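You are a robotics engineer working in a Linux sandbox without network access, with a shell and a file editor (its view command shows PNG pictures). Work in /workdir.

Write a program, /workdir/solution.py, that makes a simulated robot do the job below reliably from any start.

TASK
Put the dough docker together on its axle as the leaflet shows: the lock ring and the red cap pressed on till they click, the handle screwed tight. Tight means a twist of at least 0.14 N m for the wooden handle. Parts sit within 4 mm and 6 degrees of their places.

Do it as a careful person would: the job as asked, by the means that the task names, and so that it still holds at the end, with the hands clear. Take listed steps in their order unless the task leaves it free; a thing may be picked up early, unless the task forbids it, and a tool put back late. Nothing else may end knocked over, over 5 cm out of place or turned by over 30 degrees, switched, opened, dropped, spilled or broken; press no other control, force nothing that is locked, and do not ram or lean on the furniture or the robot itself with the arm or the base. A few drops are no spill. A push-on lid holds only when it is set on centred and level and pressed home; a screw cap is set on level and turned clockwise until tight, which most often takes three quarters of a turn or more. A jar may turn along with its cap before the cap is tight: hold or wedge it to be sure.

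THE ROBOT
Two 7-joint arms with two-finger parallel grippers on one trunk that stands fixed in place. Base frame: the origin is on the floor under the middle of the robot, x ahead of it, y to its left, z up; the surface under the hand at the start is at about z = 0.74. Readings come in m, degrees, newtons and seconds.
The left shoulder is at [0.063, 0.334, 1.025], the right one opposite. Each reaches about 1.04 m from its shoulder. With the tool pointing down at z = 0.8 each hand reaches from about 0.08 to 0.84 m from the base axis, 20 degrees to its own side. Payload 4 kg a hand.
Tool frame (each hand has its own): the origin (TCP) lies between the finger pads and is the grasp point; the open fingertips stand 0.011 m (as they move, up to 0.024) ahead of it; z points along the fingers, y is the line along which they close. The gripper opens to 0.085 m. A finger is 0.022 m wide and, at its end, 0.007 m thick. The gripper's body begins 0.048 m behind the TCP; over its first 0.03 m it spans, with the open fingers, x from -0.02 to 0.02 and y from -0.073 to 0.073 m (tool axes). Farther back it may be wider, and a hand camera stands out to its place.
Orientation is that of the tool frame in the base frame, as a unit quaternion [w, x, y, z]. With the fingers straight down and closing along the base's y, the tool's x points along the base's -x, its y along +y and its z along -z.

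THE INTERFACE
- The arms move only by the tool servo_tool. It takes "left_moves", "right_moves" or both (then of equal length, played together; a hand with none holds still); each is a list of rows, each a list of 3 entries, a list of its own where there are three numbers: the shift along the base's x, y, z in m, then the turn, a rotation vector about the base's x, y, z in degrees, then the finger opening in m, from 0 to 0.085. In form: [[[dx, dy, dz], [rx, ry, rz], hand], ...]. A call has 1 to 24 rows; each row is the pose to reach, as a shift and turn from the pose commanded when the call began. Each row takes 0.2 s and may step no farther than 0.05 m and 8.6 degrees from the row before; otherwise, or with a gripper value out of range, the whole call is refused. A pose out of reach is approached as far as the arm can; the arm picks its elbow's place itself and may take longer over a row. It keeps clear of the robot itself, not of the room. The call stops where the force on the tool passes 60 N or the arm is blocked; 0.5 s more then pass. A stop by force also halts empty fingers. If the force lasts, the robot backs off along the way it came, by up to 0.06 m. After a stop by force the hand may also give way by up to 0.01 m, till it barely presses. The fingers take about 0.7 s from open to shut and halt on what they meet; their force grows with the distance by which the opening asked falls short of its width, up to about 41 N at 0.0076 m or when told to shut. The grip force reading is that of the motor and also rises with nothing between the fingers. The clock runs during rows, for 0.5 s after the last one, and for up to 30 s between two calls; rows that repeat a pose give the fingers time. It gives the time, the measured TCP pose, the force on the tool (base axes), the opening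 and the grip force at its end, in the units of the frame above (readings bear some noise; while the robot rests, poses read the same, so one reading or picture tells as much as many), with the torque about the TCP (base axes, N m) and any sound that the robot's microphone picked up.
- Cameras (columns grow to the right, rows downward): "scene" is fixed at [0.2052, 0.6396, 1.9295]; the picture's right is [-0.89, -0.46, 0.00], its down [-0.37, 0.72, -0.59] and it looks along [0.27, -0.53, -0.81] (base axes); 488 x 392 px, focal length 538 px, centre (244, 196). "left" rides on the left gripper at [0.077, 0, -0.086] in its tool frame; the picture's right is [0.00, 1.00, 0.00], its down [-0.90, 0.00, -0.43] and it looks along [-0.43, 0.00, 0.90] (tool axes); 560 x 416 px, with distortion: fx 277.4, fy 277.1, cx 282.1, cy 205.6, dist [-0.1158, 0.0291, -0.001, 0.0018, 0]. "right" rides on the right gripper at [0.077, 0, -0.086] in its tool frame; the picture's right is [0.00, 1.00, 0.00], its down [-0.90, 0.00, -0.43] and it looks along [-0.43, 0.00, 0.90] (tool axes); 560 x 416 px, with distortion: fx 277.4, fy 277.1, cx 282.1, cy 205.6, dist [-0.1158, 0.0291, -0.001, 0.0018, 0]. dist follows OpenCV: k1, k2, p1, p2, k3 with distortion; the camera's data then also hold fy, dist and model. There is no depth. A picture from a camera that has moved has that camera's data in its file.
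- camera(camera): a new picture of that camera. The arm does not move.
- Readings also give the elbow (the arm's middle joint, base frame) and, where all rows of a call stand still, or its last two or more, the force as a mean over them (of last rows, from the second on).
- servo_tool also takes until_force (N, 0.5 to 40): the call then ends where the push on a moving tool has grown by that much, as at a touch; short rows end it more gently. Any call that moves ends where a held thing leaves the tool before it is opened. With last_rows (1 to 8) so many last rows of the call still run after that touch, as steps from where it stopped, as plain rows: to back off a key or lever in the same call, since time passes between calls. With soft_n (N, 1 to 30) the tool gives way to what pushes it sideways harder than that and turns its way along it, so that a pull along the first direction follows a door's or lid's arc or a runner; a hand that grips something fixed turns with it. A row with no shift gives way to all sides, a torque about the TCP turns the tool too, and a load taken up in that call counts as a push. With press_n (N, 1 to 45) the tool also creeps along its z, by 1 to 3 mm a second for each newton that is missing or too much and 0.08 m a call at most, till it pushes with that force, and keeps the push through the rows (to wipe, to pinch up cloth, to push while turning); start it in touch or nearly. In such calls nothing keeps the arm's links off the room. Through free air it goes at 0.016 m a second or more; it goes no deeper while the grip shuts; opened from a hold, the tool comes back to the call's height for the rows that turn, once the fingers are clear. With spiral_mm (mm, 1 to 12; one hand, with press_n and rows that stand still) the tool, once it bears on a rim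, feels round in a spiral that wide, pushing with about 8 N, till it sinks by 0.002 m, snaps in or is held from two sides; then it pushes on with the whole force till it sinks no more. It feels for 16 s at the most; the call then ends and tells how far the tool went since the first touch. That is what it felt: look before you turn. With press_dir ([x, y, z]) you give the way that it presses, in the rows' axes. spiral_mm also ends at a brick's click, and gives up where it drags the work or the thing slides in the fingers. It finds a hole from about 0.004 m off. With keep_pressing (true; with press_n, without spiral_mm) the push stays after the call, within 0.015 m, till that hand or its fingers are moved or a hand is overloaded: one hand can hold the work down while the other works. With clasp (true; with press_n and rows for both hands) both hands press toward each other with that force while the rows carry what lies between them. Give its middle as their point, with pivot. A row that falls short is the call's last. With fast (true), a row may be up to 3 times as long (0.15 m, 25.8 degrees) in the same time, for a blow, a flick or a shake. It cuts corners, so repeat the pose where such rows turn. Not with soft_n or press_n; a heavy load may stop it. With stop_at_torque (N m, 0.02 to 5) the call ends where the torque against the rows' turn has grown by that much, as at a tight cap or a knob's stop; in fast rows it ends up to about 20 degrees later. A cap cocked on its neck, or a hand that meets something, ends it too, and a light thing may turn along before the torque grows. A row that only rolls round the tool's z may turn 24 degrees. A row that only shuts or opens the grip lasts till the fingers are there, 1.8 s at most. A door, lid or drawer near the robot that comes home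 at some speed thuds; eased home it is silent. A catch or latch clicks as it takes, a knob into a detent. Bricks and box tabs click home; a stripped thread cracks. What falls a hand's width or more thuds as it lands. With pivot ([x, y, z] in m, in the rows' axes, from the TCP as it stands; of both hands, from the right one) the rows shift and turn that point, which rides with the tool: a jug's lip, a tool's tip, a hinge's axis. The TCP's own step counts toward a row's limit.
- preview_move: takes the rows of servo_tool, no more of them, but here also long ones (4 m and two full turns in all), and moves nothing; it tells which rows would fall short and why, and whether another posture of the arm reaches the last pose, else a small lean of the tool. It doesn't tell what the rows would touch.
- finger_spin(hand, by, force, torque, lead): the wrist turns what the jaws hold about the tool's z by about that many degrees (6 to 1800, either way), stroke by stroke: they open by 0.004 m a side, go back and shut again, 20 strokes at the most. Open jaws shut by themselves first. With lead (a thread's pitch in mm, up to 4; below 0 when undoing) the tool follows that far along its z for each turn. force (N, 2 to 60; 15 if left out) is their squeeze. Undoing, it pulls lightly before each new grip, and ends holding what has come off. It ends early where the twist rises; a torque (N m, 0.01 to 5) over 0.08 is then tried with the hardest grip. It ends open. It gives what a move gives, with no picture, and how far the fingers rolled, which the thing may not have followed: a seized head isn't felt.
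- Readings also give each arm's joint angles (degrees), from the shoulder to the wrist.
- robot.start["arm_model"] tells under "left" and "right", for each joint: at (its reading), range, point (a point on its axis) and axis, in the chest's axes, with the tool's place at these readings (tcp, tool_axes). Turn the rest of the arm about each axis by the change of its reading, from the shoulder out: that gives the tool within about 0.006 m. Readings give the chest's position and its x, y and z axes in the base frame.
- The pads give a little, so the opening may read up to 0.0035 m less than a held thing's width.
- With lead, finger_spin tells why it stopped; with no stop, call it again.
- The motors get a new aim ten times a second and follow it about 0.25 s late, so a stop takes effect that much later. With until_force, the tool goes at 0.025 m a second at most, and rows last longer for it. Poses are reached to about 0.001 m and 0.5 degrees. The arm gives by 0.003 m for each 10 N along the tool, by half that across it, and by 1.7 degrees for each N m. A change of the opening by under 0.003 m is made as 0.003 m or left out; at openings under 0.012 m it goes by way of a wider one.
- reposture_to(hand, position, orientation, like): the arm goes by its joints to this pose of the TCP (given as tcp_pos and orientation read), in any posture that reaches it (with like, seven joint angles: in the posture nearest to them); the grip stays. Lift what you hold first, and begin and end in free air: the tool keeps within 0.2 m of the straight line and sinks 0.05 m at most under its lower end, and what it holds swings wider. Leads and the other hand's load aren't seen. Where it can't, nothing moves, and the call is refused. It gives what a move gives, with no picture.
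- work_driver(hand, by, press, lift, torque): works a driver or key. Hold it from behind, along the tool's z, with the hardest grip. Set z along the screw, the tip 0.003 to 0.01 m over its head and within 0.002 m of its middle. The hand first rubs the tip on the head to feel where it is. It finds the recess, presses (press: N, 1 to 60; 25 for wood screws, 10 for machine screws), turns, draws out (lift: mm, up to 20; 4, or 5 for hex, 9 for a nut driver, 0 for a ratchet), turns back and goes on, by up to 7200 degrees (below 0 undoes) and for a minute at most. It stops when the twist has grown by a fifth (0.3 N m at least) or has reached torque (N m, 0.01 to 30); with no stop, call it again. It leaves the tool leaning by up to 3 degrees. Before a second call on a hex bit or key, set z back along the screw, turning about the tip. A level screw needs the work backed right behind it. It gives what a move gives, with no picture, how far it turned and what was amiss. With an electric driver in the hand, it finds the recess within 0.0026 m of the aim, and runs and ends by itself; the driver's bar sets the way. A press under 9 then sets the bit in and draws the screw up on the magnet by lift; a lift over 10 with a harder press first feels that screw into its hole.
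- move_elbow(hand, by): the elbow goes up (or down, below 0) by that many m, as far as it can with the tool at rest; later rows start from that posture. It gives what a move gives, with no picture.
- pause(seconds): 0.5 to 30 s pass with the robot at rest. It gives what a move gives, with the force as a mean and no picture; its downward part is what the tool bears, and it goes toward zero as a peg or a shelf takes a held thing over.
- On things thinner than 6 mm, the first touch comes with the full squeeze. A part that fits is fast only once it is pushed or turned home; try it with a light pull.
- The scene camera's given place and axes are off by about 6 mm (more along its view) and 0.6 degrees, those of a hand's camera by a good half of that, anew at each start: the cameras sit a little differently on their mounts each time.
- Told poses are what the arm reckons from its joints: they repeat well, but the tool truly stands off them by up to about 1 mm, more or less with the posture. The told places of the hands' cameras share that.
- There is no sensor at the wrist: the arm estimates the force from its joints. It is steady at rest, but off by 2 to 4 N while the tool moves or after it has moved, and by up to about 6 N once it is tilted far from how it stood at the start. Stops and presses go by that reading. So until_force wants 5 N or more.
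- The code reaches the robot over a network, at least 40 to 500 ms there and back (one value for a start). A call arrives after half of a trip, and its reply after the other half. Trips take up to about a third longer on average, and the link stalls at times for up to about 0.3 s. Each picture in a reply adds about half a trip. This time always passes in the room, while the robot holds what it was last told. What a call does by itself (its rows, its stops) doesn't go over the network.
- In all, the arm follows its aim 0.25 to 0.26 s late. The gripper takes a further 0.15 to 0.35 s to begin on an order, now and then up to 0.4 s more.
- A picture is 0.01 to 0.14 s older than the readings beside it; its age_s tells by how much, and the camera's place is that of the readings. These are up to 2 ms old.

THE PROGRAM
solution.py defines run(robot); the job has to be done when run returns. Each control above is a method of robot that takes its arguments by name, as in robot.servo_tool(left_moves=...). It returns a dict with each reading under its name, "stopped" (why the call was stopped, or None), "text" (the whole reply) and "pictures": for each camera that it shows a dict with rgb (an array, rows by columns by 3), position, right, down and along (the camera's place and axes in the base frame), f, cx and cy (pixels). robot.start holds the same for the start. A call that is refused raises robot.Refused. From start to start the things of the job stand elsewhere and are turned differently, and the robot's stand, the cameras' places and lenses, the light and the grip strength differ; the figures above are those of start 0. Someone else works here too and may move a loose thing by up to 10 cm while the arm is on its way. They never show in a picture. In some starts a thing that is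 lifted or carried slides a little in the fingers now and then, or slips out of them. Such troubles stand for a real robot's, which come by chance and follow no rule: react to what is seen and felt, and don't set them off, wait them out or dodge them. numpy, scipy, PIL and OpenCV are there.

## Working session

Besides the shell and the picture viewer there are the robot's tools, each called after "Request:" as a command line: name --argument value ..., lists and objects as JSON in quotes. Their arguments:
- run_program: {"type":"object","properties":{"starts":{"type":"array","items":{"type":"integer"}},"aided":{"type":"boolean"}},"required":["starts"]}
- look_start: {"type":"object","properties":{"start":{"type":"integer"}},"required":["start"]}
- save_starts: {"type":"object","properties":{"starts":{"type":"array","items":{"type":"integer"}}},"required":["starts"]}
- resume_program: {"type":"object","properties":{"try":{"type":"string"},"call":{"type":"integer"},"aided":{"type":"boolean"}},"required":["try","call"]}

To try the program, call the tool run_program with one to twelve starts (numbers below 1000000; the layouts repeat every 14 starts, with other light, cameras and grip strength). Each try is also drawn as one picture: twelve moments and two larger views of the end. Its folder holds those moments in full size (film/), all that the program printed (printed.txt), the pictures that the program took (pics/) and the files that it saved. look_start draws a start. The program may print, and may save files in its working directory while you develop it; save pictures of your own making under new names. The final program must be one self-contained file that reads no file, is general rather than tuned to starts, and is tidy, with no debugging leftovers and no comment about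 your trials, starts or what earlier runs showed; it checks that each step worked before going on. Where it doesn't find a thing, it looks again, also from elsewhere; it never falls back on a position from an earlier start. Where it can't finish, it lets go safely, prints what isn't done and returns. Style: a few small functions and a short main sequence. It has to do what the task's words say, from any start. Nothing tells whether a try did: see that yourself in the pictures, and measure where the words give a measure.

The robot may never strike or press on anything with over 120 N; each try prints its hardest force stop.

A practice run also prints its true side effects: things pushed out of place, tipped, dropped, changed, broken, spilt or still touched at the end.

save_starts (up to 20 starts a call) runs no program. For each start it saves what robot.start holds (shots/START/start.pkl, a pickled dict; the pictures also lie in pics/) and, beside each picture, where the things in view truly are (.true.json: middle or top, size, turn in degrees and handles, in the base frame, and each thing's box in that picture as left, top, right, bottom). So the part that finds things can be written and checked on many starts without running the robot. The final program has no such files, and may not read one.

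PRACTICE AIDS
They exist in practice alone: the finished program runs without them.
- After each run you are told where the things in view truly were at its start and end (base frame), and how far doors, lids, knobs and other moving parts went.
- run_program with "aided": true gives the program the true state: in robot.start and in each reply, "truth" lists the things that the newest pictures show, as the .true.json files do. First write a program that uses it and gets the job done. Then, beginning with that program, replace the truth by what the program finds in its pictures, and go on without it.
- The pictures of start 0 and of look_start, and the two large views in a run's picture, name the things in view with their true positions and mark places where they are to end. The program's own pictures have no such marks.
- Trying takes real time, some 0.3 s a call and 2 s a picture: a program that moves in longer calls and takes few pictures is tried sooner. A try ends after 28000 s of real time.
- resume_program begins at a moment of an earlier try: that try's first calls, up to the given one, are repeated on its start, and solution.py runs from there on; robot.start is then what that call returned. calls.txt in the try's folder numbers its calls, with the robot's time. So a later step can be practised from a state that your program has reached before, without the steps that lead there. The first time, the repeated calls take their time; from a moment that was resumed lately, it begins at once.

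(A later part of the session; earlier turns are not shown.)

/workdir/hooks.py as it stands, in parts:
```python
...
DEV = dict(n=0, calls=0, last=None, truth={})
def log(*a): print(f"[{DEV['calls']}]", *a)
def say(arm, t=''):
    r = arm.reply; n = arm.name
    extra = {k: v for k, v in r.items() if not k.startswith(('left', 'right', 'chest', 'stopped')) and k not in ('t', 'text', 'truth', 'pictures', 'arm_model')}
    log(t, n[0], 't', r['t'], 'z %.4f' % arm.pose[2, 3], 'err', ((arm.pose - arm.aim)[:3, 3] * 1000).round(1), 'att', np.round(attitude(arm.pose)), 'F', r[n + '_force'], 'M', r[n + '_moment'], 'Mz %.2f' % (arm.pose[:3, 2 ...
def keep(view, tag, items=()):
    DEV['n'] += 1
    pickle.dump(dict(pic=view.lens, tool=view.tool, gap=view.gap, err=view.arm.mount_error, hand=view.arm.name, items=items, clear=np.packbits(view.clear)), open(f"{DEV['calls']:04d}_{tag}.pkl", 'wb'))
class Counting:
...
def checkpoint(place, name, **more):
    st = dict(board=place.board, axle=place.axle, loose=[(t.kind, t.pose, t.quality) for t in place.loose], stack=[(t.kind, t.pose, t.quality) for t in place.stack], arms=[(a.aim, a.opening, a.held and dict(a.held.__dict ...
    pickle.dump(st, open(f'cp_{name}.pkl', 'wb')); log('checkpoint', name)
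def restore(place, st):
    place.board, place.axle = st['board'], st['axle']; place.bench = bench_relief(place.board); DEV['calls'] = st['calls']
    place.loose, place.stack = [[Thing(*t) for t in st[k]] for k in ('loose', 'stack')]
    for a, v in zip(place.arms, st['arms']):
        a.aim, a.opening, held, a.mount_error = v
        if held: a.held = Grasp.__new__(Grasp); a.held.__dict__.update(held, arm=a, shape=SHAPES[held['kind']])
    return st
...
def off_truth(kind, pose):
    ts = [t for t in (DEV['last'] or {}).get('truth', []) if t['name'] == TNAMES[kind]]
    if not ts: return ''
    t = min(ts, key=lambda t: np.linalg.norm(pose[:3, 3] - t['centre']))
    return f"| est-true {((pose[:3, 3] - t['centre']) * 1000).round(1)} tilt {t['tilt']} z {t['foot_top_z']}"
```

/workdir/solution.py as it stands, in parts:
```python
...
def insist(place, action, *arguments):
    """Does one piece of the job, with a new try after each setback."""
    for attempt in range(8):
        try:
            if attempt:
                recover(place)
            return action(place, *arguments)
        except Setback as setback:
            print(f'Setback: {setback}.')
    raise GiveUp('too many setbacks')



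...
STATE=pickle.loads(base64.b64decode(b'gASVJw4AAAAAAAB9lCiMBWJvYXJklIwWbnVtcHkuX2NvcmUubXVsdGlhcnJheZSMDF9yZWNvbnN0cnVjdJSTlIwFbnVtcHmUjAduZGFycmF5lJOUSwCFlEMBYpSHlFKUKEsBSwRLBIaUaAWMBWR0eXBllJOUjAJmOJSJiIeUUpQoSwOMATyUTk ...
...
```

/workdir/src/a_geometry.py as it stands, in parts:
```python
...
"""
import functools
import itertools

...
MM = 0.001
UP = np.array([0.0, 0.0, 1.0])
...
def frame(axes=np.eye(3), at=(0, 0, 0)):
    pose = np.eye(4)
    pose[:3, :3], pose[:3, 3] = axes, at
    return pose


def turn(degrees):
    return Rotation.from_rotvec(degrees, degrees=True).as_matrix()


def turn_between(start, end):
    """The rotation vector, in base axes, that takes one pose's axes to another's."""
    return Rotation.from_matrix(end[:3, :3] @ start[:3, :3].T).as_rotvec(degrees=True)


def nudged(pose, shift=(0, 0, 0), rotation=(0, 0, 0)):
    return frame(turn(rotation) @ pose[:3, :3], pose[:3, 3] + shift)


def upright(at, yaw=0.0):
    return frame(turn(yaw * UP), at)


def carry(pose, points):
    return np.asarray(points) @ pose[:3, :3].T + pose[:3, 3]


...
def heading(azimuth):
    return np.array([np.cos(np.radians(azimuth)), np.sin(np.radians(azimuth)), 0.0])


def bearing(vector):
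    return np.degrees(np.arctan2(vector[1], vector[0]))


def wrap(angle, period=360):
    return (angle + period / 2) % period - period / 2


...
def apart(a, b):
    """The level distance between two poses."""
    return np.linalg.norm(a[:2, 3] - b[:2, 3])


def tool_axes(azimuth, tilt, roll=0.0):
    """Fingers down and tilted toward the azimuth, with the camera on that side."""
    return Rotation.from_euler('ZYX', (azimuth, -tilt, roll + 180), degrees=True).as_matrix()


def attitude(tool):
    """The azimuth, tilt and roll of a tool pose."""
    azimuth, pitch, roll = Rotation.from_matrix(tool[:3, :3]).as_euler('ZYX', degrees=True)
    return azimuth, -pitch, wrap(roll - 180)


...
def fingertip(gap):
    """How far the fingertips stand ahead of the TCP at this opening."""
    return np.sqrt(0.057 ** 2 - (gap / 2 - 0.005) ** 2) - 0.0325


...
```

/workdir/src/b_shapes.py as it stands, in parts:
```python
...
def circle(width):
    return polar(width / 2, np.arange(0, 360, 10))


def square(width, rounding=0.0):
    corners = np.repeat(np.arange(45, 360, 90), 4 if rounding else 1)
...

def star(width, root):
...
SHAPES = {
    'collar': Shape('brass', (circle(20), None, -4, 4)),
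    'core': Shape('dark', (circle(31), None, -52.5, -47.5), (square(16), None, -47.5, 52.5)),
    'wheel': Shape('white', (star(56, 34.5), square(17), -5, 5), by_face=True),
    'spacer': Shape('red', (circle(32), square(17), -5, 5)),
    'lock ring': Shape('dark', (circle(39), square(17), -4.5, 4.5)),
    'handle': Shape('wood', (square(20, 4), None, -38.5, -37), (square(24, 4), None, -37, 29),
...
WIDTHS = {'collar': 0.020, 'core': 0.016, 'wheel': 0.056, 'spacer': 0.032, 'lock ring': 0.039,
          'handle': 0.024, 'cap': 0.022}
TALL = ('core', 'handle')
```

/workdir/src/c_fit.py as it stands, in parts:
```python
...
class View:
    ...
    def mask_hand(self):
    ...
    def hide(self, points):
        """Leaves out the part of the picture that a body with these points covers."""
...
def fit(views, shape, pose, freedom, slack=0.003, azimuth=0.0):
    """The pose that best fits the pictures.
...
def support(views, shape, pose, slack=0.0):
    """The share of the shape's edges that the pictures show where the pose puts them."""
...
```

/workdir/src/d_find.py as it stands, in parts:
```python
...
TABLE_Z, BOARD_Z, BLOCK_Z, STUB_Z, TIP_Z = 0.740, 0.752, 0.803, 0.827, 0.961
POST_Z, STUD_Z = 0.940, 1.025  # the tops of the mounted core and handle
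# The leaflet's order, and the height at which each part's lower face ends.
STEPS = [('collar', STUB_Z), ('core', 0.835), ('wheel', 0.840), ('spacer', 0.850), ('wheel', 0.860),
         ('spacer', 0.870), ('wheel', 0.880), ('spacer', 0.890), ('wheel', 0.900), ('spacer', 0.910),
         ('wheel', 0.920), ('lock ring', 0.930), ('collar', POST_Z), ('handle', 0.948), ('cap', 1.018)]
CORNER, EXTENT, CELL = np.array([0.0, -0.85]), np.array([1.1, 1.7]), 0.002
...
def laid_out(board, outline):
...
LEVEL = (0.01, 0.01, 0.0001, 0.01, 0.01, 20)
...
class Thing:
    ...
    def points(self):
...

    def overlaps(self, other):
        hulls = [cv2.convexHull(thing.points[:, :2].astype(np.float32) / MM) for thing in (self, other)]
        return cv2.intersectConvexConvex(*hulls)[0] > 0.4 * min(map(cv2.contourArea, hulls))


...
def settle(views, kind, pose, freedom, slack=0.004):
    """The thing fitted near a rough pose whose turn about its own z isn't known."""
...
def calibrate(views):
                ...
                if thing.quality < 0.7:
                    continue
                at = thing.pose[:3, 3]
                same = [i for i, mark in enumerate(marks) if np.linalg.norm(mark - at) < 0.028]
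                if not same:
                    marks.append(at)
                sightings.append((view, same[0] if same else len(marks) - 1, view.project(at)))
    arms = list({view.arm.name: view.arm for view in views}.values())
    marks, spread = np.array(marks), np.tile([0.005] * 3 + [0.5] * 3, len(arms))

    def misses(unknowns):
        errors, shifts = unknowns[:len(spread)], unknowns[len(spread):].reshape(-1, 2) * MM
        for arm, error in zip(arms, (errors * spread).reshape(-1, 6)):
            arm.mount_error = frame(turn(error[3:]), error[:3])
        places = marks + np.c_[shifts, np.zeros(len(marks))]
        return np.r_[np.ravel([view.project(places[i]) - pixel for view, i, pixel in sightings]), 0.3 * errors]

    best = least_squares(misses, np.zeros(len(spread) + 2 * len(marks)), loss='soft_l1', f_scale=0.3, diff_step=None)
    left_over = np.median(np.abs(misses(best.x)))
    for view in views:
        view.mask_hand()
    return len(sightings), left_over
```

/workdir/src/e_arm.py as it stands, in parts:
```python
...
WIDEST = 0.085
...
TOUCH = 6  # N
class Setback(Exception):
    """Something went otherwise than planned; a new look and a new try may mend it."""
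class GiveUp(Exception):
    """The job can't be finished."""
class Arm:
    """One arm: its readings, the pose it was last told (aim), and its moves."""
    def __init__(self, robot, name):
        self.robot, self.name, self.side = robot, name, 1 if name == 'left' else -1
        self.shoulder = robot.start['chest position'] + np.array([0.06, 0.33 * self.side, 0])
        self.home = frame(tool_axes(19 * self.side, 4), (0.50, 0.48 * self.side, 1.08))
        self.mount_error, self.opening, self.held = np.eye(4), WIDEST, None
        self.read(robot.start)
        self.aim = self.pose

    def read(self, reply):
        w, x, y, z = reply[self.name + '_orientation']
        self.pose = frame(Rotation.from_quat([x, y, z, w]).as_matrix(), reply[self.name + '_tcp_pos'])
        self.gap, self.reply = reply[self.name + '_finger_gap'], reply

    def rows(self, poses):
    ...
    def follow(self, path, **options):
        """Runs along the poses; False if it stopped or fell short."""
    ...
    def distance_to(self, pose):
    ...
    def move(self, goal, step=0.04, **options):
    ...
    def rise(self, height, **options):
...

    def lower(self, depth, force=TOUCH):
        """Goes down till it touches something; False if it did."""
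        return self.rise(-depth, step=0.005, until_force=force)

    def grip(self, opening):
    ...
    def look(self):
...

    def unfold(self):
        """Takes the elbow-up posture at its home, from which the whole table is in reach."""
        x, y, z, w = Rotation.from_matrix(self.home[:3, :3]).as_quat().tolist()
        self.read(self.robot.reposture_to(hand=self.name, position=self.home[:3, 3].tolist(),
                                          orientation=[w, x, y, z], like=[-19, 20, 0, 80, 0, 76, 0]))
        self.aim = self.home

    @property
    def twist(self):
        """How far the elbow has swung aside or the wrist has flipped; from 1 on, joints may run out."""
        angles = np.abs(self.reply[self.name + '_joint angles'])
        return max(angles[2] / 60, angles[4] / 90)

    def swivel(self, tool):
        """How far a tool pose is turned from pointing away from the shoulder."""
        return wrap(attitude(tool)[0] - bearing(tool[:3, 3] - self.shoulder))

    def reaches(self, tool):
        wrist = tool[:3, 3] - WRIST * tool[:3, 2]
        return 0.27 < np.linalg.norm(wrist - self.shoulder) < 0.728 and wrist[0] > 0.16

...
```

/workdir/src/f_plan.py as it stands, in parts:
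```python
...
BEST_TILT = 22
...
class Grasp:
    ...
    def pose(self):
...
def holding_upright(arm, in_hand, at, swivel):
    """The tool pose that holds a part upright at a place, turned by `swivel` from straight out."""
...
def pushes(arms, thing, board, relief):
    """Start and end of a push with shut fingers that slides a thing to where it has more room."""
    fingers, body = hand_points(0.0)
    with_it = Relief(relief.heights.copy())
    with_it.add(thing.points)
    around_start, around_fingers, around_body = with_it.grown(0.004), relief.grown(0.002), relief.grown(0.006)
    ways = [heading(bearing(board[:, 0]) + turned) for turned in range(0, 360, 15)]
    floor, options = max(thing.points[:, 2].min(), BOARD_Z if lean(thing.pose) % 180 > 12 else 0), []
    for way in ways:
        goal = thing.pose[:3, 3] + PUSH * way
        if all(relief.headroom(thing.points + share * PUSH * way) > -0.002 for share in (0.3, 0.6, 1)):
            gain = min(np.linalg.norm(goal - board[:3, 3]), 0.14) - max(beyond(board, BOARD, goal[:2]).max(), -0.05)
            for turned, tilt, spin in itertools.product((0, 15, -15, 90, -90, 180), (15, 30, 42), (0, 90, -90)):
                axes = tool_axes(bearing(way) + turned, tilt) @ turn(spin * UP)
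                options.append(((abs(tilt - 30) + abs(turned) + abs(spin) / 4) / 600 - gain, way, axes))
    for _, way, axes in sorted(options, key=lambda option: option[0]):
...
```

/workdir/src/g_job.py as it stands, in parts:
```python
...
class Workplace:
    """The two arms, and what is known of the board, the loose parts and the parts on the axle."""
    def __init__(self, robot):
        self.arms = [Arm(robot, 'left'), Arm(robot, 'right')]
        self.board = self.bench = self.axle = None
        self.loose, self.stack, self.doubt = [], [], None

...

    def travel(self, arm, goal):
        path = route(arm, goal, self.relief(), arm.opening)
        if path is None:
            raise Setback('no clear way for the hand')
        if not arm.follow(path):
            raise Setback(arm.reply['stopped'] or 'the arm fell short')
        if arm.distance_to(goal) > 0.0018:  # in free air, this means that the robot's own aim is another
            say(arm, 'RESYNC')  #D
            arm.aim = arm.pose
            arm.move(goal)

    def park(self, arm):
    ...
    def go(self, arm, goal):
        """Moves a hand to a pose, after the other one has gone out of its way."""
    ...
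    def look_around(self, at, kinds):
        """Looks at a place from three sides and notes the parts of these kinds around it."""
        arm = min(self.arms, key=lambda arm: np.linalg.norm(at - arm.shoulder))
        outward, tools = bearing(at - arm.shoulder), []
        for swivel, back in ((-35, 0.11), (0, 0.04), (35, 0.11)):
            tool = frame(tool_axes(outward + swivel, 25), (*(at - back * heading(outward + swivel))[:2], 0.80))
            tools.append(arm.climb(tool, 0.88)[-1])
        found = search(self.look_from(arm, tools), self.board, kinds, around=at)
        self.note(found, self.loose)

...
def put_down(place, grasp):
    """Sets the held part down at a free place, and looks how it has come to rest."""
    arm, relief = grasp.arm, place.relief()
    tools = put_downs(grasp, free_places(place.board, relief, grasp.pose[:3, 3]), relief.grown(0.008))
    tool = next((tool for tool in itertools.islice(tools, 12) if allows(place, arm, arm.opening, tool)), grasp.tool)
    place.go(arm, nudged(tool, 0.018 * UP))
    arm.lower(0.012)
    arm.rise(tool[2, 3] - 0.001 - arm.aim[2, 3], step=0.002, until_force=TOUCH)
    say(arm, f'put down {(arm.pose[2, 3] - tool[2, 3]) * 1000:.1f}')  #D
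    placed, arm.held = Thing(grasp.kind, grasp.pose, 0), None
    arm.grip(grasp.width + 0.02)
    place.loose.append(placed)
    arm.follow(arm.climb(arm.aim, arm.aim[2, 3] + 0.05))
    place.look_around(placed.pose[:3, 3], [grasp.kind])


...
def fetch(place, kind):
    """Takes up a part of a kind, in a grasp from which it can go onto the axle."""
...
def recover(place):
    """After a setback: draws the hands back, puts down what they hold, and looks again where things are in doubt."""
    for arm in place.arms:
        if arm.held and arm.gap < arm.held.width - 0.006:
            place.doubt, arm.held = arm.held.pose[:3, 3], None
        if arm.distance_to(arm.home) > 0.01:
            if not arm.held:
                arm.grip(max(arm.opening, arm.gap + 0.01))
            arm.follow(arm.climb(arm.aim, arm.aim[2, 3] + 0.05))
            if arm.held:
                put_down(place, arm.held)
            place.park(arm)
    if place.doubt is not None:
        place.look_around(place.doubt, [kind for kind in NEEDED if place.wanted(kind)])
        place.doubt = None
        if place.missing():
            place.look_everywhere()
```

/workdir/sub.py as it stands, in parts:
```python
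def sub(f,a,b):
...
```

```bash
cd /workdir && cp -r src src_v2 && cat > src/h_mount.py <<'EOF'
# ---------------------------------------------------------------- mounting

SQUARE_HOLED = ('wheel', 'spacer', 'lock ring')
AS_PICKED = (0.003, 0.001, 0.00002, 0.02, 0.5, 10)
SLID = (0.005, 0.001, 0.005, 0.02, 10, 10)
ON_AXLE = (0.0003, 0.0003, 0.003, 0.02, 0.02, 10)
LOWEST_Z = 0.895  # any lower, and the axle would meet the palm of a hand that holds a ring
# Where a part is offered, try by try: ahead of and beside the measured place (mm).
OFFERS = ((0, 0), (0, 0), (0.9, 0), (-0.9, 0), (0, 0.9), (0, -0.9), (1.7, 0), (-1.7, 0))
HARDEST_PRESS = 52  # N
TIGHT = 0.35  # N m; the 0.14 that is asked, and room for the reading's error


def goes_onto(kind):
    """The shape that a part is aimed at, and the height of its top."""
    if kind == 'cap':
        return 'handle', STUD_Z
    return ('post', POST_Z) if kind in SQUARE_HOLED else ('tip', TIP_Z)


def over_axle(place, grasp, room):
    """The tool pose that holds a part over the axle with some room under it, and its square in line."""
    at = np.r_[place.axle[:2, 3], max(TIP_Z, goes_onto(grasp.kind)[1]) + room + grasp.shape.height / 2]
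    tool = holding_upright(grasp.arm, grasp.in_hand, at, 0)
    askew = wrap(bearing(place.axle[:, 0]) - bearing((tool @ grasp.in_hand)[:, 0]), 90)
    return holding_upright(grasp.arm, grasp.in_hand, at, askew if grasp.kind in SQUARE_HOLED else 0)


def see_held(view, grasp):
    """The pose of the held part: about as it was picked, unless the picture shows that it has slid."""
    shape, azimuth = grasp.shape, attitude(view.tool)[0]
    stayed = fit([view], shape, grasp.pose, AS_PICKED, 0.003, azimuth)
    guesses = [nudged(grasp.pose, ahead * heading(azimuth) - down * UP, pitch * heading(azimuth + 90))
               for ahead, down, pitch in itertools.product((0, -0.004, 0.004), (0, 0.008), (0, -12, 12))]
    slid = max((fit([view], shape, pose, SLID, 0.003, azimuth) for pose in guesses),
               key=lambda pose: support([view], shape, pose))
    for p in (stayed, slid): log('  held', grasp.kind, (turn(-azimuth * UP) @ (p - grasp.pose)[:3, 3] * 1000).round(1), (turn(-azimuth * UP) @ turn_between(grasp.pose, p)).round(1), round(support([view], shape, p), 2), off_truth(grasp.kind, p))  #D
    return slid if support([view], shape, slid) > support([view], shape, stayed) + 0.12 else stayed


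def sight(place, grasp):
    """Holds a part just short of the axle, and measures it and what it goes onto in one picture."""
    arm, (name, top) = grasp.arm, goes_onto(grasp.kind)
    tool = over_axle(place, grasp, 0.015)
    place.go(arm, nudged(tool, -(grasp.shape.radius + 0.024) * heading(attitude(tool)[0])))
    view = arm.look()
    grasp.in_hand = np.linalg.inv(arm.pose) @ see_held(view, grasp)
    view.hide(carry(grasp.pose, grasp.shape.points))
    expected = frame(place.axle[:3, :3], (*place.axle[:2, 3], top - SHAPES[name].points[:, 2].max()))
    target = max((settle([view], name, nudged(expected, shift), LEVEL, 0.003)
                  for shift in [0 * UP] + [0.004 * heading(azimuth) for azimuth in range(0, 360, 60)]),
                 key=lambda thing: thing.quality)
    log('sight', name, target.pose[:2, 3].round(4), ((target.pose - expected)[:2, 3] * 1000).round(1), round(bearing(target.pose[:, 0]), 1), round(target.quality, 2))  #D
    keep(view, 'sight', [(grasp.kind, grasp.pose), (name, target.pose)])  #D
    if target.quality < 0.3:
        raise Setback('the top of the axle is not to be seen')
    place.axle = target.pose
    if grasp.lost or not 5 < grasp.tilt < 45 or not arm.reaches(over_axle(place, grasp, 0.015)):
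        raise Setback(f'the {grasp.kind} has slipped in the fingers')


def thread(place, grasp):
    """Lowers a held part till it is past the point where it could catch; False if the fingers lost it."""
    arm, top = grasp.arm, goes_onto(grasp.kind)[1]
    for offer in OFFERS:
        sight(place, grasp)
        above = over_axle(place, grasp, 0.008)
        above = nudged(above, turn(attitude(above)[0] * UP) @ (*offer, 0) * MM)
        if arm.move(above) and arm.lower(grasp.bottom - top - 0.005):
            arm.lower(0.012, step=0.002)
        say(arm, f'  offer {offer} depth {(top - grasp.bottom) * 1000:.1f} off {((grasp.pose - place.axle)[:2, 3] * 1000).round(1)}')  #D
        if grasp.lost or grasp.bottom < top - 0.003:
            return not grasp.lost
        arm.move(nudged(above, 0.008 * UP))
    raise Setback(f'the {grasp.kind} would not go on')


def around(place, tool, degrees):
    """Poses that lead a tool round the axle; clockwise it also bears down a little, as a thread wants."""
    axis, shares = place.axle[:3, 3], np.linspace(0, degrees, 2 + int(abs(degrees) / 6))[1:]
    return [upright(axis + 0.008 * by / 360 * UP, by) @ frame(at=-axis) @ tool for by in shares]


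def let_go(place, grasp, seat):
    """Lowers a threaded part as far as the hand can, and lets it slide to its seat."""
    arm = grasp.arm
    if not grasp.lost:
        arm.lower(max(0, grasp.bottom - (seat if grasp.kind == 'core' else max(seat, LOWEST_Z))))
        say(arm, f'  low {grasp.bottom:.4f}')  #D
        if grasp.kind == 'handle':  # its thread is started, so that it stands
            arm.follow(around(place, nudged(arm.aim, -0.003 * UP), -45), stop_at_torque=TIGHT)
            say(arm, f'  started {grasp.bottom:.4f}')  #D
    arm.held = None
    arm.grip(grasp.width + 0.014)


def find_on_axle(place, arm, kind, seat):
    """The part as it is seen on the axle, at its seat or hanging above it; None if it isn't seen."""
    outward, top, shape = bearing(place.axle[:3, 3] - arm.shoulder), goes_onto(kind)[1], SHAPES[kind]
    at, views = np.r_[place.axle[:2, 3], max(TIP_Z, seat + shape.height) + 0.025], []
    for azimuth in outward + np.array([0, 35, -35]):
        place.go(arm, frame(tool_axes(azimuth, 35), at - 0.085 * heading(azimuth)))
        views.append(arm.look())
        if kind in SQUARE_HOLED:
            views[-1].hide(np.vstack([laid_out(place.axle, square(0.017)) + (z - place.axle[2, 3]) * UP
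                                      for z in (seat + shape.height, TIP_Z)]))
        found = [settle(views, kind, upright((*at[:2], z + shape.height / 2)), ON_AXLE, 0.003)
                 for z in np.arange(seat, top + 0.006, 0.01)]
        thing = max(found, key=lambda thing: thing.quality * (thing.bottom > seat - 0.006)
                    + 0.1 * (abs(thing.bottom - seat) < 0.008))
        log('inspect', kind, round((thing.bottom - seat) * 1000, 1), round(thing.quality, 2), ((thing.pose - place.axle)[:2, 3] * 1000).round(1), 'others', [(round((t.bottom - seat) * 1000), round(float(t.quality), 2)) for t in found if abs(t.bottom - thing.bottom) > 0.004 and t.quality > 0.3], off_truth(kind, thing.pose))  #D
        keep(views[-1], 'after', [(kind, thing.pose)])  #D
        if thing.quality > 0.45 and thing.bottom > seat - 0.006 and apart(thing.pose, place.axle) < 0.01:
            return thing
    return None


def mount(place, kind, seat):
    """Fetches a part, puts it on the axle, and looks whether it has come down to its seat."""
    grasp = fetch(place, kind)
    for arm in place.arms:
        arm.clicked = False
    threaded = thread(place, grasp)
    let_go(place, grasp, seat)
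    seated = Thing(kind, upright((*place.axle[:2, 3], seat + grasp.shape.height / 2), bearing(grasp.pose[:, 0])), 0)
    place.stack.append(seated)
    seen = insist(place, find_on_axle, grasp.arm, kind, seat)
    if seen and seen.bottom > seat + 0.009:
        place.stack.pop()
        place.loose.append(seen)
        raise Setback(f'the {kind} hangs above its seat')
    if not (seen or threaded):
        place.doubt = place.stack.pop().pose[:3, 3]
        raise Setback(f'the {kind} fell beside the axle')
    if kind in TALL:
        place.axle = seated.pose


def press(place, kind):
    """Presses the topmost part down with the fingertips, till it clicks."""
    if any(arm.clicked for arm in place.arms):
        return
    top = np.r_[place.axle[:2, 3], place.stack[-1].points[:, 2].max()]
    arm, (opening, spot) = place.nearest_arm(top), (0.025, -0.010) if kind == 'lock ring' else (0.0, -0.002)
    tilted = [tool_axes(bearing(top - arm.shoulder), tilt) for tilt in range(8, 30, 3)]
    tools = [frame(axes, top - axes @ (spot, 0, fingertip(opening)) + 0.03 * UP) for axes in tilted]
    above, arm.opening = next(filter(arm.reaches, tools), tools[-1]), opening
    place.go(arm, above)
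    arm.lower(0.03)
    say(arm, f'  touch {(arm.pose[2, 3] - above[2, 3] + 0.03) * 1000:.1f}')  #D
    for _ in range(20):
        if not arm.clicked and arm.force[2] < HARDEST_PRESS and arm.pose[2, 3] > above[2, 3] - 0.036:
            arm.rise(-0.004)
            say(arm, f'  press {(arm.pose[2, 3] - above[2, 3] + 0.03) * 1000:.1f}')  #D
    arm.move(above)
    if not arm.clicked:
        raise Setback(f'the {kind} did not click')


def screw(place, kind):
    """Turns the handle clockwise, a quarter turn a stroke, till it is tight."""
    arm, handle = place.nearest_arm(place.axle[:3, 3]), place.stack[-1]
    seen = find_on_axle(place, arm, kind, handle.bottom) or handle
    place.axle, outward = seen.pose, bearing(place.axle[:3, 3] - arm.shoulder)
    axes = tool_axes(outward + 45, BEST_TILT)
    start = frame(axes, carry(seen.pose, 0.01 * UP) - axes @ (0, 0, fingertip(WIDTHS[kind]) - 0.01))
    stroke = [start] + around(place, start, -90)
    arm.opening = 0.046
    place.go(arm, around(place, start, wrap(bearing(seen.pose[:, 0]) - outward, 90) - 45)[-1])
    for _ in range(45):
        if turn_between(arm.aim, stroke[-1])[2] > -10:
            arm.follow(stroke[::-1])
        arm.grip(WIDTHS[kind] - 0.003)  # a light grip slips before the thread could strip
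        gap = arm.gap  #D
        if not arm.follow([pose for pose in stroke if turn_between(arm.aim, pose)[2] < -1], stop_at_torque=0.3):
            say(arm, '  stop')  #D
            arm.follow(around(place, arm.aim, -4))
        say(arm, f'  stroke {gap}')  #D
        loaded = arm.moment[2]
        arm.grip(0.046)
        log('twist', round(loaded - arm.moment[2], 2))  #D
        if loaded - arm.moment[2] > TIGHT:
            handle.pose = place.axle = upright(handle.pose[:3, 3], attitude(arm.pose)[0])
            return
    raise Setback('the handle does not get tight')


EOF
cat > src/i_main.py <<'EOF'
# ---------------------------------------------------------------- the job

FASTENINGS = {'lock ring': press, 'handle': screw, 'cap': press}


def insist(place, action, *arguments):
    """Does one piece of the job, with a new try after each setback."""
    for attempt in range(10):
        try:
            if attempt:
                recover(place)
            return action(place, *arguments)
        except (Setback, place.robot.Refused) as setback:
            log('SETBACK')  #D
            print(f'Setback: {setback}.')
    raise GiveUp('too many setbacks')


def withdraw(place):
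    """Puts down what the hands hold, and takes them clear of the work."""
    for _ in range(3):
        place.doubt = None
        with contextlib.suppress(Setback, GiveUp, place.robot.Refused):
            return recover(place)


def run(robot):
    robot = Counting(robot)  #D
    place, to_do = Workplace(robot), list(STEPS)
    try:
        insist(place, Workplace.begin)
        insist(place, clear_the_axle)
        for kind, seat in STEPS:
            checkpoint(place, f's{len(place.stack)}')  #D
            insist(place, mount, kind, seat)
            if kind in FASTENINGS:
                checkpoint(place, f'f{len(place.stack)}')  #D
                insist(place, FASTENINGS[kind], kind)
            to_do.pop(0)
        print('The docker is put together.')
    except GiveUp as reason:
        print(f'Not done, because {reason}. Still to be fitted: {", ".join(kind for kind, _ in to_do)}.')
    withdraw(place)
EOF
python3 - <<'EOF'
from sub import sub
sub('a_geometry.py','import functools\n','import contextlib\nimport functools\n')
sub('b_shapes.py',"(circle(20), None, -4, 4)","(circle(19.6), None, -3.7, 3.7)")
sub('b_shapes.py',"circle(31), None","circle(31.6), None")
sub('b_shapes.py',"star(56, 34.5)","star(55.6, 34)")
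sub('b_shapes.py',"circle(32), square","circle(31.6), square")
sub('b_shapes.py',"circle(39), square","circle(38.4), square")
sub('d_find.py',"0.940, 1.025","0.940, 1.026")
sub('d_find.py',"('lock ring', 0.930), ('collar', POST_Z), ('handle', 0.948), ('cap', 1.018)","('lock ring', 0.931), ('collar', POST_Z), ('handle', 0.949), ('cap', 1.019)")
sub('d_find.py',"""    def overlaps(self, other):""","""    @property
    def bottom(self):
        return self.points[:, 2].min()

    def overlaps(self, other):""")
sub('d_find.py',"""    marks, spread = np.array(marks), np""","""    marks, spread = np.reshape(marks, (-1, 3)), np""")
sub('d_find.py',"""loss='soft_l1', f_scale=0.3, diff_step=None)
    left_over = np.median(np.abs(misses(best.x)))
    for view in views:
        view.mask_hand()
    return len(sightings), left_over
""","""loss='soft_l1', f_scale=0.3)
    misses(best.x)
    log('calibrated', len(sightings), np.median(np.abs(misses(best.x))).round(2), (best.x[:len(spread)] * spread * np.tile([1000] * 3 + [1] * 3, len(arms))).round(1))  #D
    for view in views:
        view.mask_hand()
""")
sub('e_arm.py',"""self.mount_error, self.opening, self.held = np.eye(4), WIDEST, None""","""self.mount_error, self.opening, self.held, self.clicked = np.eye(4), WIDEST, None, False""")
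sub('e_arm.py',"""        self.gap, self.reply = reply[self.name + '_finger_gap'], reply
""","""        self.gap, self.force, self.moment = (reply[f'{self.name}_{what}'] for what in ('finger_gap', 'force', 'moment'))
        self.clicked |= any(sound in str(reply.get('heard')) for sound in ('snap', 'click'))
        self.reply = reply
""")
sub('e_arm.py','''    def lower(self, depth, force=TOUCH):
        """Goes down till it touches something; False if it did."""
        return self.rise(-depth, step=0.005, until_force=force)
''','''    def lower(self, depth, step=0.005):
        """Goes down till it touches something; False if it did."""
        return self.rise(-depth, step=step, until_force=TOUCH) and self.pose[2, 3] < self.aim[2, 3] + 0.003
''')
sub('f_plan.py','''    @property
    def tilt(self):''','''    @property
    def lost(self):
        return self.arm.gap < self.width - 0.006

    @property
    def tilt(self):''')
sub('f_plan.py',"max(thing.points[:, 2].min(), BOARD_Z","max(thing.bottom, BOARD_Z")
sub('g_job.py',"""        self.arms = [Arm(robot, 'left'), Arm(robot, 'right')]
""","""        self.robot, self.arms = robot, [Arm(robot, 'left'), Arm(robot, 'right')]
""")
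sub('g_job.py',"""    def travel(self, arm, goal):""","""    def nearest_arm(self, at):
        return min(self.arms, key=lambda arm: np.linalg.norm(at - arm.shoulder))

    def travel(self, arm, goal):""")
sub('g_job.py',"""        arm = min(self.arms, key=lambda arm: np.linalg.norm(at - arm.shoulder))
        outward""","""        arm = self.nearest_arm(at)
        outward""")
sub('g_job.py',"""        if not arm.follow(path):
            raise Setback(arm.reply['stopped'] or 'the arm fell short')
""","""        if not arm.follow(path):
            say(arm, 'travel')  #D
            if arm.reply['stopped']:
                raise Setback(arm.reply['stopped'])
            arm.follow(path[:np.argmin([arm.distance_to(pose) for pose in path])][:-5:-1])
            raise Setback('the arm fell short')
""")
sub('g_job.py',"if arm.held and arm.gap < arm.held.width - 0.006:","if arm.held and arm.held.lost:")
sub('g_job.py',"arm.rise(tool[2, 3] - 0.001 - arm.aim[2, 3], step=0.002, until_force=TOUCH)","arm.lower(arm.aim[2, 3] - tool[2, 3] + 0.001, step=0.002)")
sub('i_main.py',"'too many setbacks'","'of too many setbacks'")
EOF
cat > x7.py <<'EOF'
def run(robot):
    place = Workplace(Counting(robot)); restore(place, STATE)
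    try:
        n = len(place.stack)
        if STATE.get('name', '')[:1] == 'f': insist(place, FASTENINGS[place.stack[-1].kind], place.stack[-1].kind)
        for kind, seat in STEPS[n:]:
            checkpoint(place, f's{len(place.stack)}')
            insist(place, mount, kind, seat)
            if kind in FASTENINGS:
                checkpoint(place, f'f{len(place.stack)}')
                insist(place, FASTENINGS[kind], kind)
    except GiveUp as reason:
        print('gave up', reason)
    withdraw(place)
EOF
python3 - <<'EOF'
from sub import sub
sub('/workdir/hooks.py',"calls=DEV['calls'], **more)","calls=DEV['calls'], name=name, **more)")
EOF
python3 build.py x7.py runs/014_start1/cp_s13.pkl
```

```text
resume at call 350
1501 lines
```

Request:
resume_program --try "014_start1" --call 350 --aided true

```text
start 1: the program ran to its end; ended at 1040 s after 147 calls; force stops 0; side effects: none; picture: runs/019_start1/film.png
truly, at the start (base frame, m): brass collar middle [0.502, -0.376, 0.756], turned -139.0 degrees; brass collar middle [0.503, -0.208, 0.756], turned -109.0 degrees; square core middle [0.723, -0.221, 0.805], turned -137.0 degrees; spiked wheel middle [0.727, -0.004, 0.757], turned -57.0 degrees; spacer ring middle [0.587, -0.08, 0.757], turned -10.0 degrees; spiked wheel middle [0.713, 0.157, 0.757], turned -92.0 degrees; spacer ring middle [0.565, -0.415, 0.757], turned -142.0 degrees; spiked wheel middle [0.76, 0.264, 0.757], turned 127.0 degrees; spacer ring middle [0.661, -0.23, 0.757], turned -109.0 degrees; spiked wheel middle [0.614, 0.089, 0.757], turned 125.0 degrees; spacer ring middle [0.694, -0.339, 0.757], turned -51.0 degrees; spiked wheel middle [0.617, 0.2, 0.757], turned -93.0 degrees; lock ring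 middle [0.604, 0.304, 0.756], turned 74.0 degrees; wooden handle middle [0.572, -0.232, 0.764], turned 34.0 degrees; handle cap middle [0.516, -0.102, 0.76], turned -161.0 degrees; docker axle middle [0.639, -0.065, 0.856], turned -92.0 degrees
truly, at the end (base frame, m): brass collar middle [0.639, -0.065, 0.944], turned -84.0 degrees; brass collar middle [0.638, -0.066, 0.831], turned -90.0 degrees; square core middle [0.639, -0.066, 0.888], turned -156.0 degrees; spiked wheel middle [0.639, -0.066, 0.845], turned -66.0 degrees; spacer ring middle [0.639, -0.066, 0.855], turned 24.0 degrees; spiked wheel middle [0.639, -0.066, 0.884], turned -156.0 degrees; spacer ring middle [0.639, -0.066, 0.914], turned -66.0 degrees; spiked wheel middle [0.639, -0.066, 0.924], turned 114.0 degrees; spacer ring middle [0.639, -0.065, 0.875], turned -66.0 degrees; spiked wheel middle [0.639, -0.066, 0.865], turned 114.0 degrees; spacer ring middle [0.639, -0.066, 0.894], turned -66.0 degrees; spiked wheel middle [0.639, -0.066, 0.904], turned -66.0 degrees; lock ring middle [0.639, -0.066, 0.936], turned 24.0 degrees; wooden handle middle [0.638, -0.065, 0.987], turned -67.0 degrees; handle cap middle [0.638, -0.065, 1.027], turned -161.0 degrees; wooden tray middle [0.545, 0.679, 0.755], turned -92.0 degrees
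0.18 gap 0.0239 q [14, 31, -15, 76, 7, 52, 4]  
[464] twist 0.22
[466]   stop r t 990.3 z 1.0134 err [0. 0. 0.] att [21. 22. -0.] F [3.3, -1.6, 2.2] M [0.37, 0.6, 0.36] Mz -0.12 gap 0.0245 q [20, 31, -9, 76, 9, 52, -11] stopped in row 4 (right hand): the torque grew by the amount asked; th 
[467]   stroke 0.0239 r t 991.2 z 1.0136 err [0.4 0.2 0.3] att [18. 22. -0.] F [2.9, -2.1, 2.8] M [0.35, 0.51, 0.9] Mz -0.65 gap 0.0256 q [22, 31, -8, 76, 10, 52, -15]  
[468] twist 0.71
[468] checkpoint s14
[472] confirm cap [-0.6  0.1 -0. ] [-0.   0.  -1.4] [0.96]
[476] picked cap r t 1006.7 z 0.7819 err [0.  0.8 0.2] att [23. 22. -0.] F [1.8, -0.8, 2.2] M [0.32, 0.55, 0.31] Mz -0.10 gap 0.0216 q [29, 38, 2, 117, 13, 3, -18]  
[479]   held cap [-0.7  0.2 -0. ] [-0.   0.1 -0. ] 0.97 | est-true [-1.6 -1.4  1. ] tilt 0 z [1.041, 1.058]
[479]   held cap [-0.8  0.2 -0.6] [-0.   0.7 -0. ] 0.99 | est-true [-1.7 -1.5  0.4] tilt 0 z [1.041, 1.058]
[479] sight handle [ 0.6365 -0.0668] [-0.1  0.2] 111.9 0.96
[482]   offer (0, 0) depth 6.0 off [-0.1  0.5] r t 1017.2 z 1.0492 err [-0.1  0.5  1.2] att [24. 22. -0.] F [2.0, -1.8, 5.0] M [0.28, 0.47, 0.28] Mz -0.09 gap 0.0216 q [20, 30, -8, 70, 6, 58, -5]  
[483]   low 1.0200 r t 1018.1 z 1.0492 err [-0.2  0.5  2.2] att [24. 22. -0.] F [1.9, -1.9, 6.3] M [0.3, 0.46, 0.31] Mz -0.12 gap 0.0216 q [20, 30, -8, 70, 6, 58, -5]  
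[486] inspect cap 0.6 0.94 [-0.   0.4] others [] | est-true [-1.6 -1.4  0.1] tilt 0 z [1.019, 1.036]
[486] checkpoint f15
[488]   touch 1.5 r t 1027.9 z 1.0618 err [0.3 0.5 1.5] att [24.  8. -0.] F [2.2, -1.0, 2.6] M [0.21, 0.34, 0.07] Mz -0.02 gap 0.0 q [22, 42, -8, 44, 6, 87, -3]  
[489]   press 1.3 r t 1028.8 z 1.0616 err [0.4 0.7 5.3] att [24.  8. -0.] F [2.1, -1.5, 7.8] M [0.25, 0.37, 0.08] Mz -0.03 gap 0.0 q [22, 41, -8, 44, 6, 86, -3]  
[490]   press 0.8 r t 1029.8 z 1.0611 err [-0.3  0.4  8.8] att [24.  9. -0.] F [1.7, -1.4, 11.3] M [0.24, 0.52, 0.06] Mz 0.00 gap 0.0 q [22, 41, -8, 45, 6, 86, -3]  
[491]   press 0.6 r t 1030.7 z 1.0609 err [-0.   0.7 12.6] att [24.  9. -0.] F [1.3, -1.6, 16.6] M [0.19, 0.49, 0.06] Mz -0.00 gap 0.0 q [22, 41, -8, 46, 6, 85, -3]  
[492]   press 0.5 r t 1031.6 z 1.0608 err [ 0.2  0.7 16.5] att [24.  9. -0.] F [1.0, -0.6, 22.0] M [0.09, 0.52, -0.01] Mz 0.05 gap 0.0 q [22, 40, -8, 46, 6, 85, -3]  
[493]   press -0.2 r t 1032.5 z 1.0601 err [ 1.2  1.4 19.8] att [24.  9. -0.] F [0.5, -1.2, 24.8] M [0.11, 0.4, -0.03] Mz 0.07 gap 0.0 q [22, 40, -8, 46, 6, 84, -3]  {'heard': 'snap'}
```

```bash
cd /workdir && cut -c1-215 runs/019_start1/printed.txt | sed 's/ q \[.*\]//' | head -90
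```

```text
[350] checkpoint s13
[353] confirm handle [-2.4 -1.9 -0. ] [ 0.  -0.   0.4] [0.84 0.8 ]
[357] picked handle r t 725.4 z 0.7798 err [-0.3 -0.5 -0.1] att [ 34. -28.   0.] F [1.1, 1.2, -0.2] M [-0.04, 0.35, -0.01] Mz -0.07 gap 0.0239  
[362] put down -1.0 r t 734.6 z 0.7915 err [ 0.  -0.5 -0. ] att [55. 62.  0.] F [2.2, -2.9, 2.6] M [0.11, 0.38, 0.67] Mz 0.01 gap 0.0239  
[366] drifted r t 744.5 z 1.0801 err [-0.3  0.1  0.1] att [-19.   4.  -0.] F [1.5, -0.3, 0.7] M [0.3, 0.3, -0.07] Mz 0.08 gap 0.0436  
[373] loose [('handle', [0.558, -0.239, 0.79], 0, np.float64(0.72))]
[375] drifted r t 761.3 z 1.0797 err [-0.3  0.1 -0.3] att [-19.   4.   0.] F [1.9, 0.0, 1.1] M [0.14, 0.51, -0.03] Mz 0.03 gap 0.0396  
[378] confirm handle [-1.   1.1 -0. ] [ 0.   0.  -1.2] [0.97]
[382] picked handle r t 774.0 z 0.8155 err [-0.2 -0.1 -0. ] att [-34.  22.  -0.] F [2.1, -1.3, 1.0] M [0.25, 0.29, 0.15] Mz -0.12 gap 0.0239  
[384]   held handle [ 0.9  0.3 -0. ] [0.  0.2 0.6] 0.61 | est-true [-0.4 -0.3  1.2] tilt 0 z [0.975, 1.052]
[384]   held handle [ 0.   0.1 -3.4] [ 0.  -0.9  0.6] 0.62 | est-true [-1.2 -0.8 -2.2] tilt 0 z [0.975, 1.052]
[384] sight tip [ 0.6366 -0.067 ] [-0.4 -0.1] 130.9 0.82
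[387]   offer (0, 0) depth 6.4 off [0.2 0.6] r t 782.0 z 1.0178 err [0.3 0.6 0.4] att [24. 22. -0.] F [1.9, -0.5, 2.8] M [0.48, 0.41, 0.47] Mz -0.21 gap 0.0239  
[388]   low 0.9546 r t 783.4 z 1.0178 err [0.3 0.9 0.7] att [24. 22. -0.] F [1.8, -1.0, 3.0] M [0.46, 0.42, 0.46] Mz -0.21 gap 0.0239 stopped in row 2 (right hand): the force on the 
[389]   started 0.9545 r t 785.7 z 1.0177 err [-0.3  1.2  4.6] att [-20.  22.  -0.] F [0.6, 0.2, 7.5] M [0.37, 0.62, 0.09] Mz -0.03 gap 0.0239  
[392] inspect handle 3.1 0.83 [ 0.6 -0. ] others [] | est-true [-0.8 -1.  -1.4] tilt 0 z [0.954, 1.031]
[392] checkpoint f14
[394] inspect handle 2.9 0.84 [0.6 0.1] others [] | est-true [-0.8 -0.9 -1.6] tilt 0 z [0.954, 1.031]
[398]   stroke 0.0239 r t 808.5 z 1.0135 err [0.  0.4 2.1] att [-20.  22.   0.] F [1.8, -0.2, 4.6] M [0.28, 0.26, 0.18] Mz -0.10 gap 0.0239  
[399] twist 0.03
[402]   stroke 0.0239 r t 819.4 z 1.0137 err [0.3 0.3 2.3] att [-21.  22.   0.] F [1.9, -0.3, 4.6] M [0.29, 0.27, -0.07] Mz 0.13 gap 0.0239  
[403] twist 0.05
[406]   stroke 0.0239 r t 831.1 z 1.0135 err [-0.5  0.7  2.1] att [-21.  22.   0.] F [0.3, 0.1, 3.5] M [0.47, 0.17, 0.17] Mz -0.01 gap 0.0239  
[407] twist 0.03
[410]   stroke 0.0239 r t 841.7 z 1.0136 err [0.  0.4 2.2] att [-21.  22.   0.] F [1.2, 0.8, 4.8] M [0.24, 0.14, 0.11] Mz -0.04 gap 0.0239  
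[411] twist 0.06
[414]   stroke 0.0239 r t 852.7 z 1.0141 err [-0.1  0.7  2.7] att [-21.  22.   0.] F [1.5, -0.5, 5.5] M [0.5, 0.3, 0.17] Mz -0.02 gap 0.0239  
[415] twist 0.0
[418]   stroke 0.0239 r t 864.8 z 1.0140 err [0.  0.5 2.6] att [-20.  22.   0.] F [1.6, 0.1, 6.4] M [0.09, 0.3, 0.04] Mz -0.04 gap 0.0239  
[419] twist 0.02
[422]   stroke 0.0239 r t 877.7 z 1.0134 err [0.  0.4 2. ] att [-21.  22.   0.] F [2.0, 0.2, 3.8] M [0.3, 0.08, 0.14] Mz -0.03 gap 0.0239  
[423] twist 0.01
[426]   stroke 0.0239 r t 888.7 z 1.0137 err [-0.4  0.8  2.3] att [-21.  22.   0.] F [2.1, -0.5, 5.0] M [0.54, 0.44, 0.09] Mz 0.05 gap 0.0239  
[427] twist 0.11
[430]   stroke 0.0239 r t 900.7 z 1.0135 err [-0.2  0.4  2.1] att [-21.  22.   0.] F [1.5, 0.0, 4.2] M [0.28, 0.37, 0.01] Mz 0.04 gap 0.0239  
[431] twist 0.01
[434]   stroke 0.0239 r t 913.0 z 1.0136 err [0.2 0.5 2.2] att [-21.  22.   0.] F [1.9, -0.6, 5.2] M [0.17, 0.28, 0.01] Mz 0.01 gap 0.0239  
[435] twist 0.03
[438]   stroke 0.0239 r t 925.3 z 1.0134 err [0.4 0.5 2. ] att [-21.  22.   0.] F [1.3, 0.5, 3.7] M [0.23, 0.32, 0.11] Mz -0.06 gap 0.0239  
[439] twist -0.12
[442]   stroke 0.0239 r t 936.3 z 1.0138 err [0.3 0.2 2.4] att [-21.  22.   0.] F [1.7, -0.7, 5.8] M [0.56, 0.4, 0.07] Mz 0.08 gap 0.0239  
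[443] twist 0.17
[446]   stop r t 945.2 z 1.0141 err [0. 0. 0.] att [44. 22.  0.] F [1.3, -0.4, 1.6] M [0.2, 0.21, -0.05] Mz 0.16 gap 0.0239 stopped in row 6 (right hand): the torque grew by the amount 
[447]   stroke 0.0239 r t 946.1 z 1.0141 err [ 0.2 -0.1  0.1] att [40. 22.  0.] F [1.1, -1.5, 2.3] M [0.21, 0.22, 0.06] Mz 0.06 gap 0.0239  
[448] twist 0.02
[450]   stroke 0.0239 r t 953.3 z 1.0140 err [0.6 0.3 2.6] att [-20.  22.   0.] F [1.7, -0.3, 4.8] M [0.22, 0.33, -0.04] Mz 0.07 gap 0.0239  
[451] twist -0.02
[454]   stroke 0.0239 r t 964.3 z 1.0132 err [0.  0.  1.8] att [-21.  22.   0.] F [1.5, -0.1, 3.9] M [0.25, 0.19, 0.1] Mz -0.03 gap 0.0239  
[455] twist 0.02
[458]   stroke 0.0239 r t 975.4 z 1.0131 err [0.  0.6 1.7] att [-20.  22.   0.] F [1.7, -1.3, 3.5] M [0.59, 0.31, 0.05] Mz 0.12 gap 0.0239  
[459] twist -0.02
[462]   stop r t 985.0 z 1.0133 err [0. 0. 0.] att [36. 22. -0.] F [1.2, -2.2, 3.3] M [0.4, 0.43, 0.12] Mz 0.11 gap 0.0239 stopped in row 7 (right hand): the torque grew by the amount a
[463]   stroke 0.0239 r t 985.9 z 1.0133 err [-0.1  0.1  0.1] att [32. 22. -0.] F [1.3, -0.9, 2.7] M [0.18, 0.43, 0.35] Mz -0.18 gap 0.0239  
[464] twist 0.22
[466]   stop r t 990.3 z 1.0134 err [0. 0. 0.] att [21. 22. -0.] F [3.3, -1.6, 2.2] M [0.37, 0.6, 0.36] Mz -0.12 gap 0.0245 stopped in row 4 (right hand): the torque grew by the amount
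[467]   stroke 0.0239 r t 991.2 z 1.0136 err [0.4 0.2 0.3] att [18. 22. -0.] F [2.9, -2.1, 2.8] M [0.35, 0.51, 0.9] Mz -0.65 gap 0.0256  
[468] twist 0.71
[468] checkpoint s14
[472] confirm cap [-0.6  0.1 -0. ] [-0.   0.  -1.4] [0.96]
[476] picked cap r t 1006.7 z 0.7819 err [0.  0.8 0.2] att [23. 22. -0.] F [1.8, -0.8, 2.2] M [0.32, 0.55, 0.31] Mz -0.10 gap 0.0216  
[479]   held cap [-0.7  0.2 -0. ] [-0.   0.1 -0. ] 0.97 | est-true [-1.6 -1.4  1. ] tilt 0 z [1.041, 1.058]
[479]   held cap [-0.8  0.2 -0.6] [-0.   0.7 -0. ] 0.99 | est-true [-1.7 -1.5  0.4] tilt 0 z [1.041, 1.058]
[479] sight handle [ 0.6365 -0.0668] [-0.1  0.2] 111.9 0.96
[482]   offer (0, 0) depth 6.0 off [-0.1  0.5] r t 1017.2 z 1.0492 err [-0.1  0.5  1.2] att [24. 22. -0.] F [2.0, -1.8, 5.0] M [0.28, 0.47, 0.28] Mz -0.09 gap 0.0216  
[483]   low 1.0200 r t 1018.1 z 1.0492 err [-0.2  0.5  2.2] att [24. 22. -0.] F [1.9, -1.9, 6.3] M [0.3, 0.46, 0.31] Mz -0.12 gap 0.0216  
[486] inspect cap 0.6 0.94 [-0.   0.4] others [] | est-true [-1.6 -1.4  0.1] tilt 0 z [1.019, 1.036]
[486] checkpoint f15
[488]   touch 1.5 r t 1027.9 z 1.0618 err [0.3 0.5 1.5] att [24.  8. -0.] F [2.2, -1.0, 2.6] M [0.21, 0.34, 0.07] Mz -0.02 gap 0.0  
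[489]   press 1.3 r t 1028.8 z 1.0616 err [0.4 0.7 5.3] att [24.  8. -0.] F [2.1, -1.5, 7.8] M [0.25, 0.37, 0.08] Mz -0.03 gap 0.0  
[490]   press 0.8 r t 1029.8 z 1.0611 err [-0.3  0.4  8.8] att [24.  9. -0.] F [1.7, -1.4, 11.3] M [0.24, 0.52, 0.06] Mz 0.00 gap 0.0  
[491]   press 0.6 r t 1030.7 z 1.0609 err [-0.   0.7 12.6] att [24.  9. -0.] F [1.3, -1.6, 16.6] M [0.19, 0.49, 0.06] Mz -0.00 gap 0.0  
[492]   press 0.5 r t 1031.6 z 1.0608 err [ 0.2  0.7 16.5] att [24.  9. -0.] F [1.0, -0.6, 22.0] M [0.09, 0.52, -0.01] Mz 0.05 gap 0.0  
[493]   press -0.2 r t 1032.5 z 1.0601 err [ 1.2  1.4 19.8] att [24.  9. -0.] F [0.5, -1.2, 24.8] M [0.11, 0.4, -0.03] Mz 0.07 gap 0.0  {'heard': 'snap'}
```

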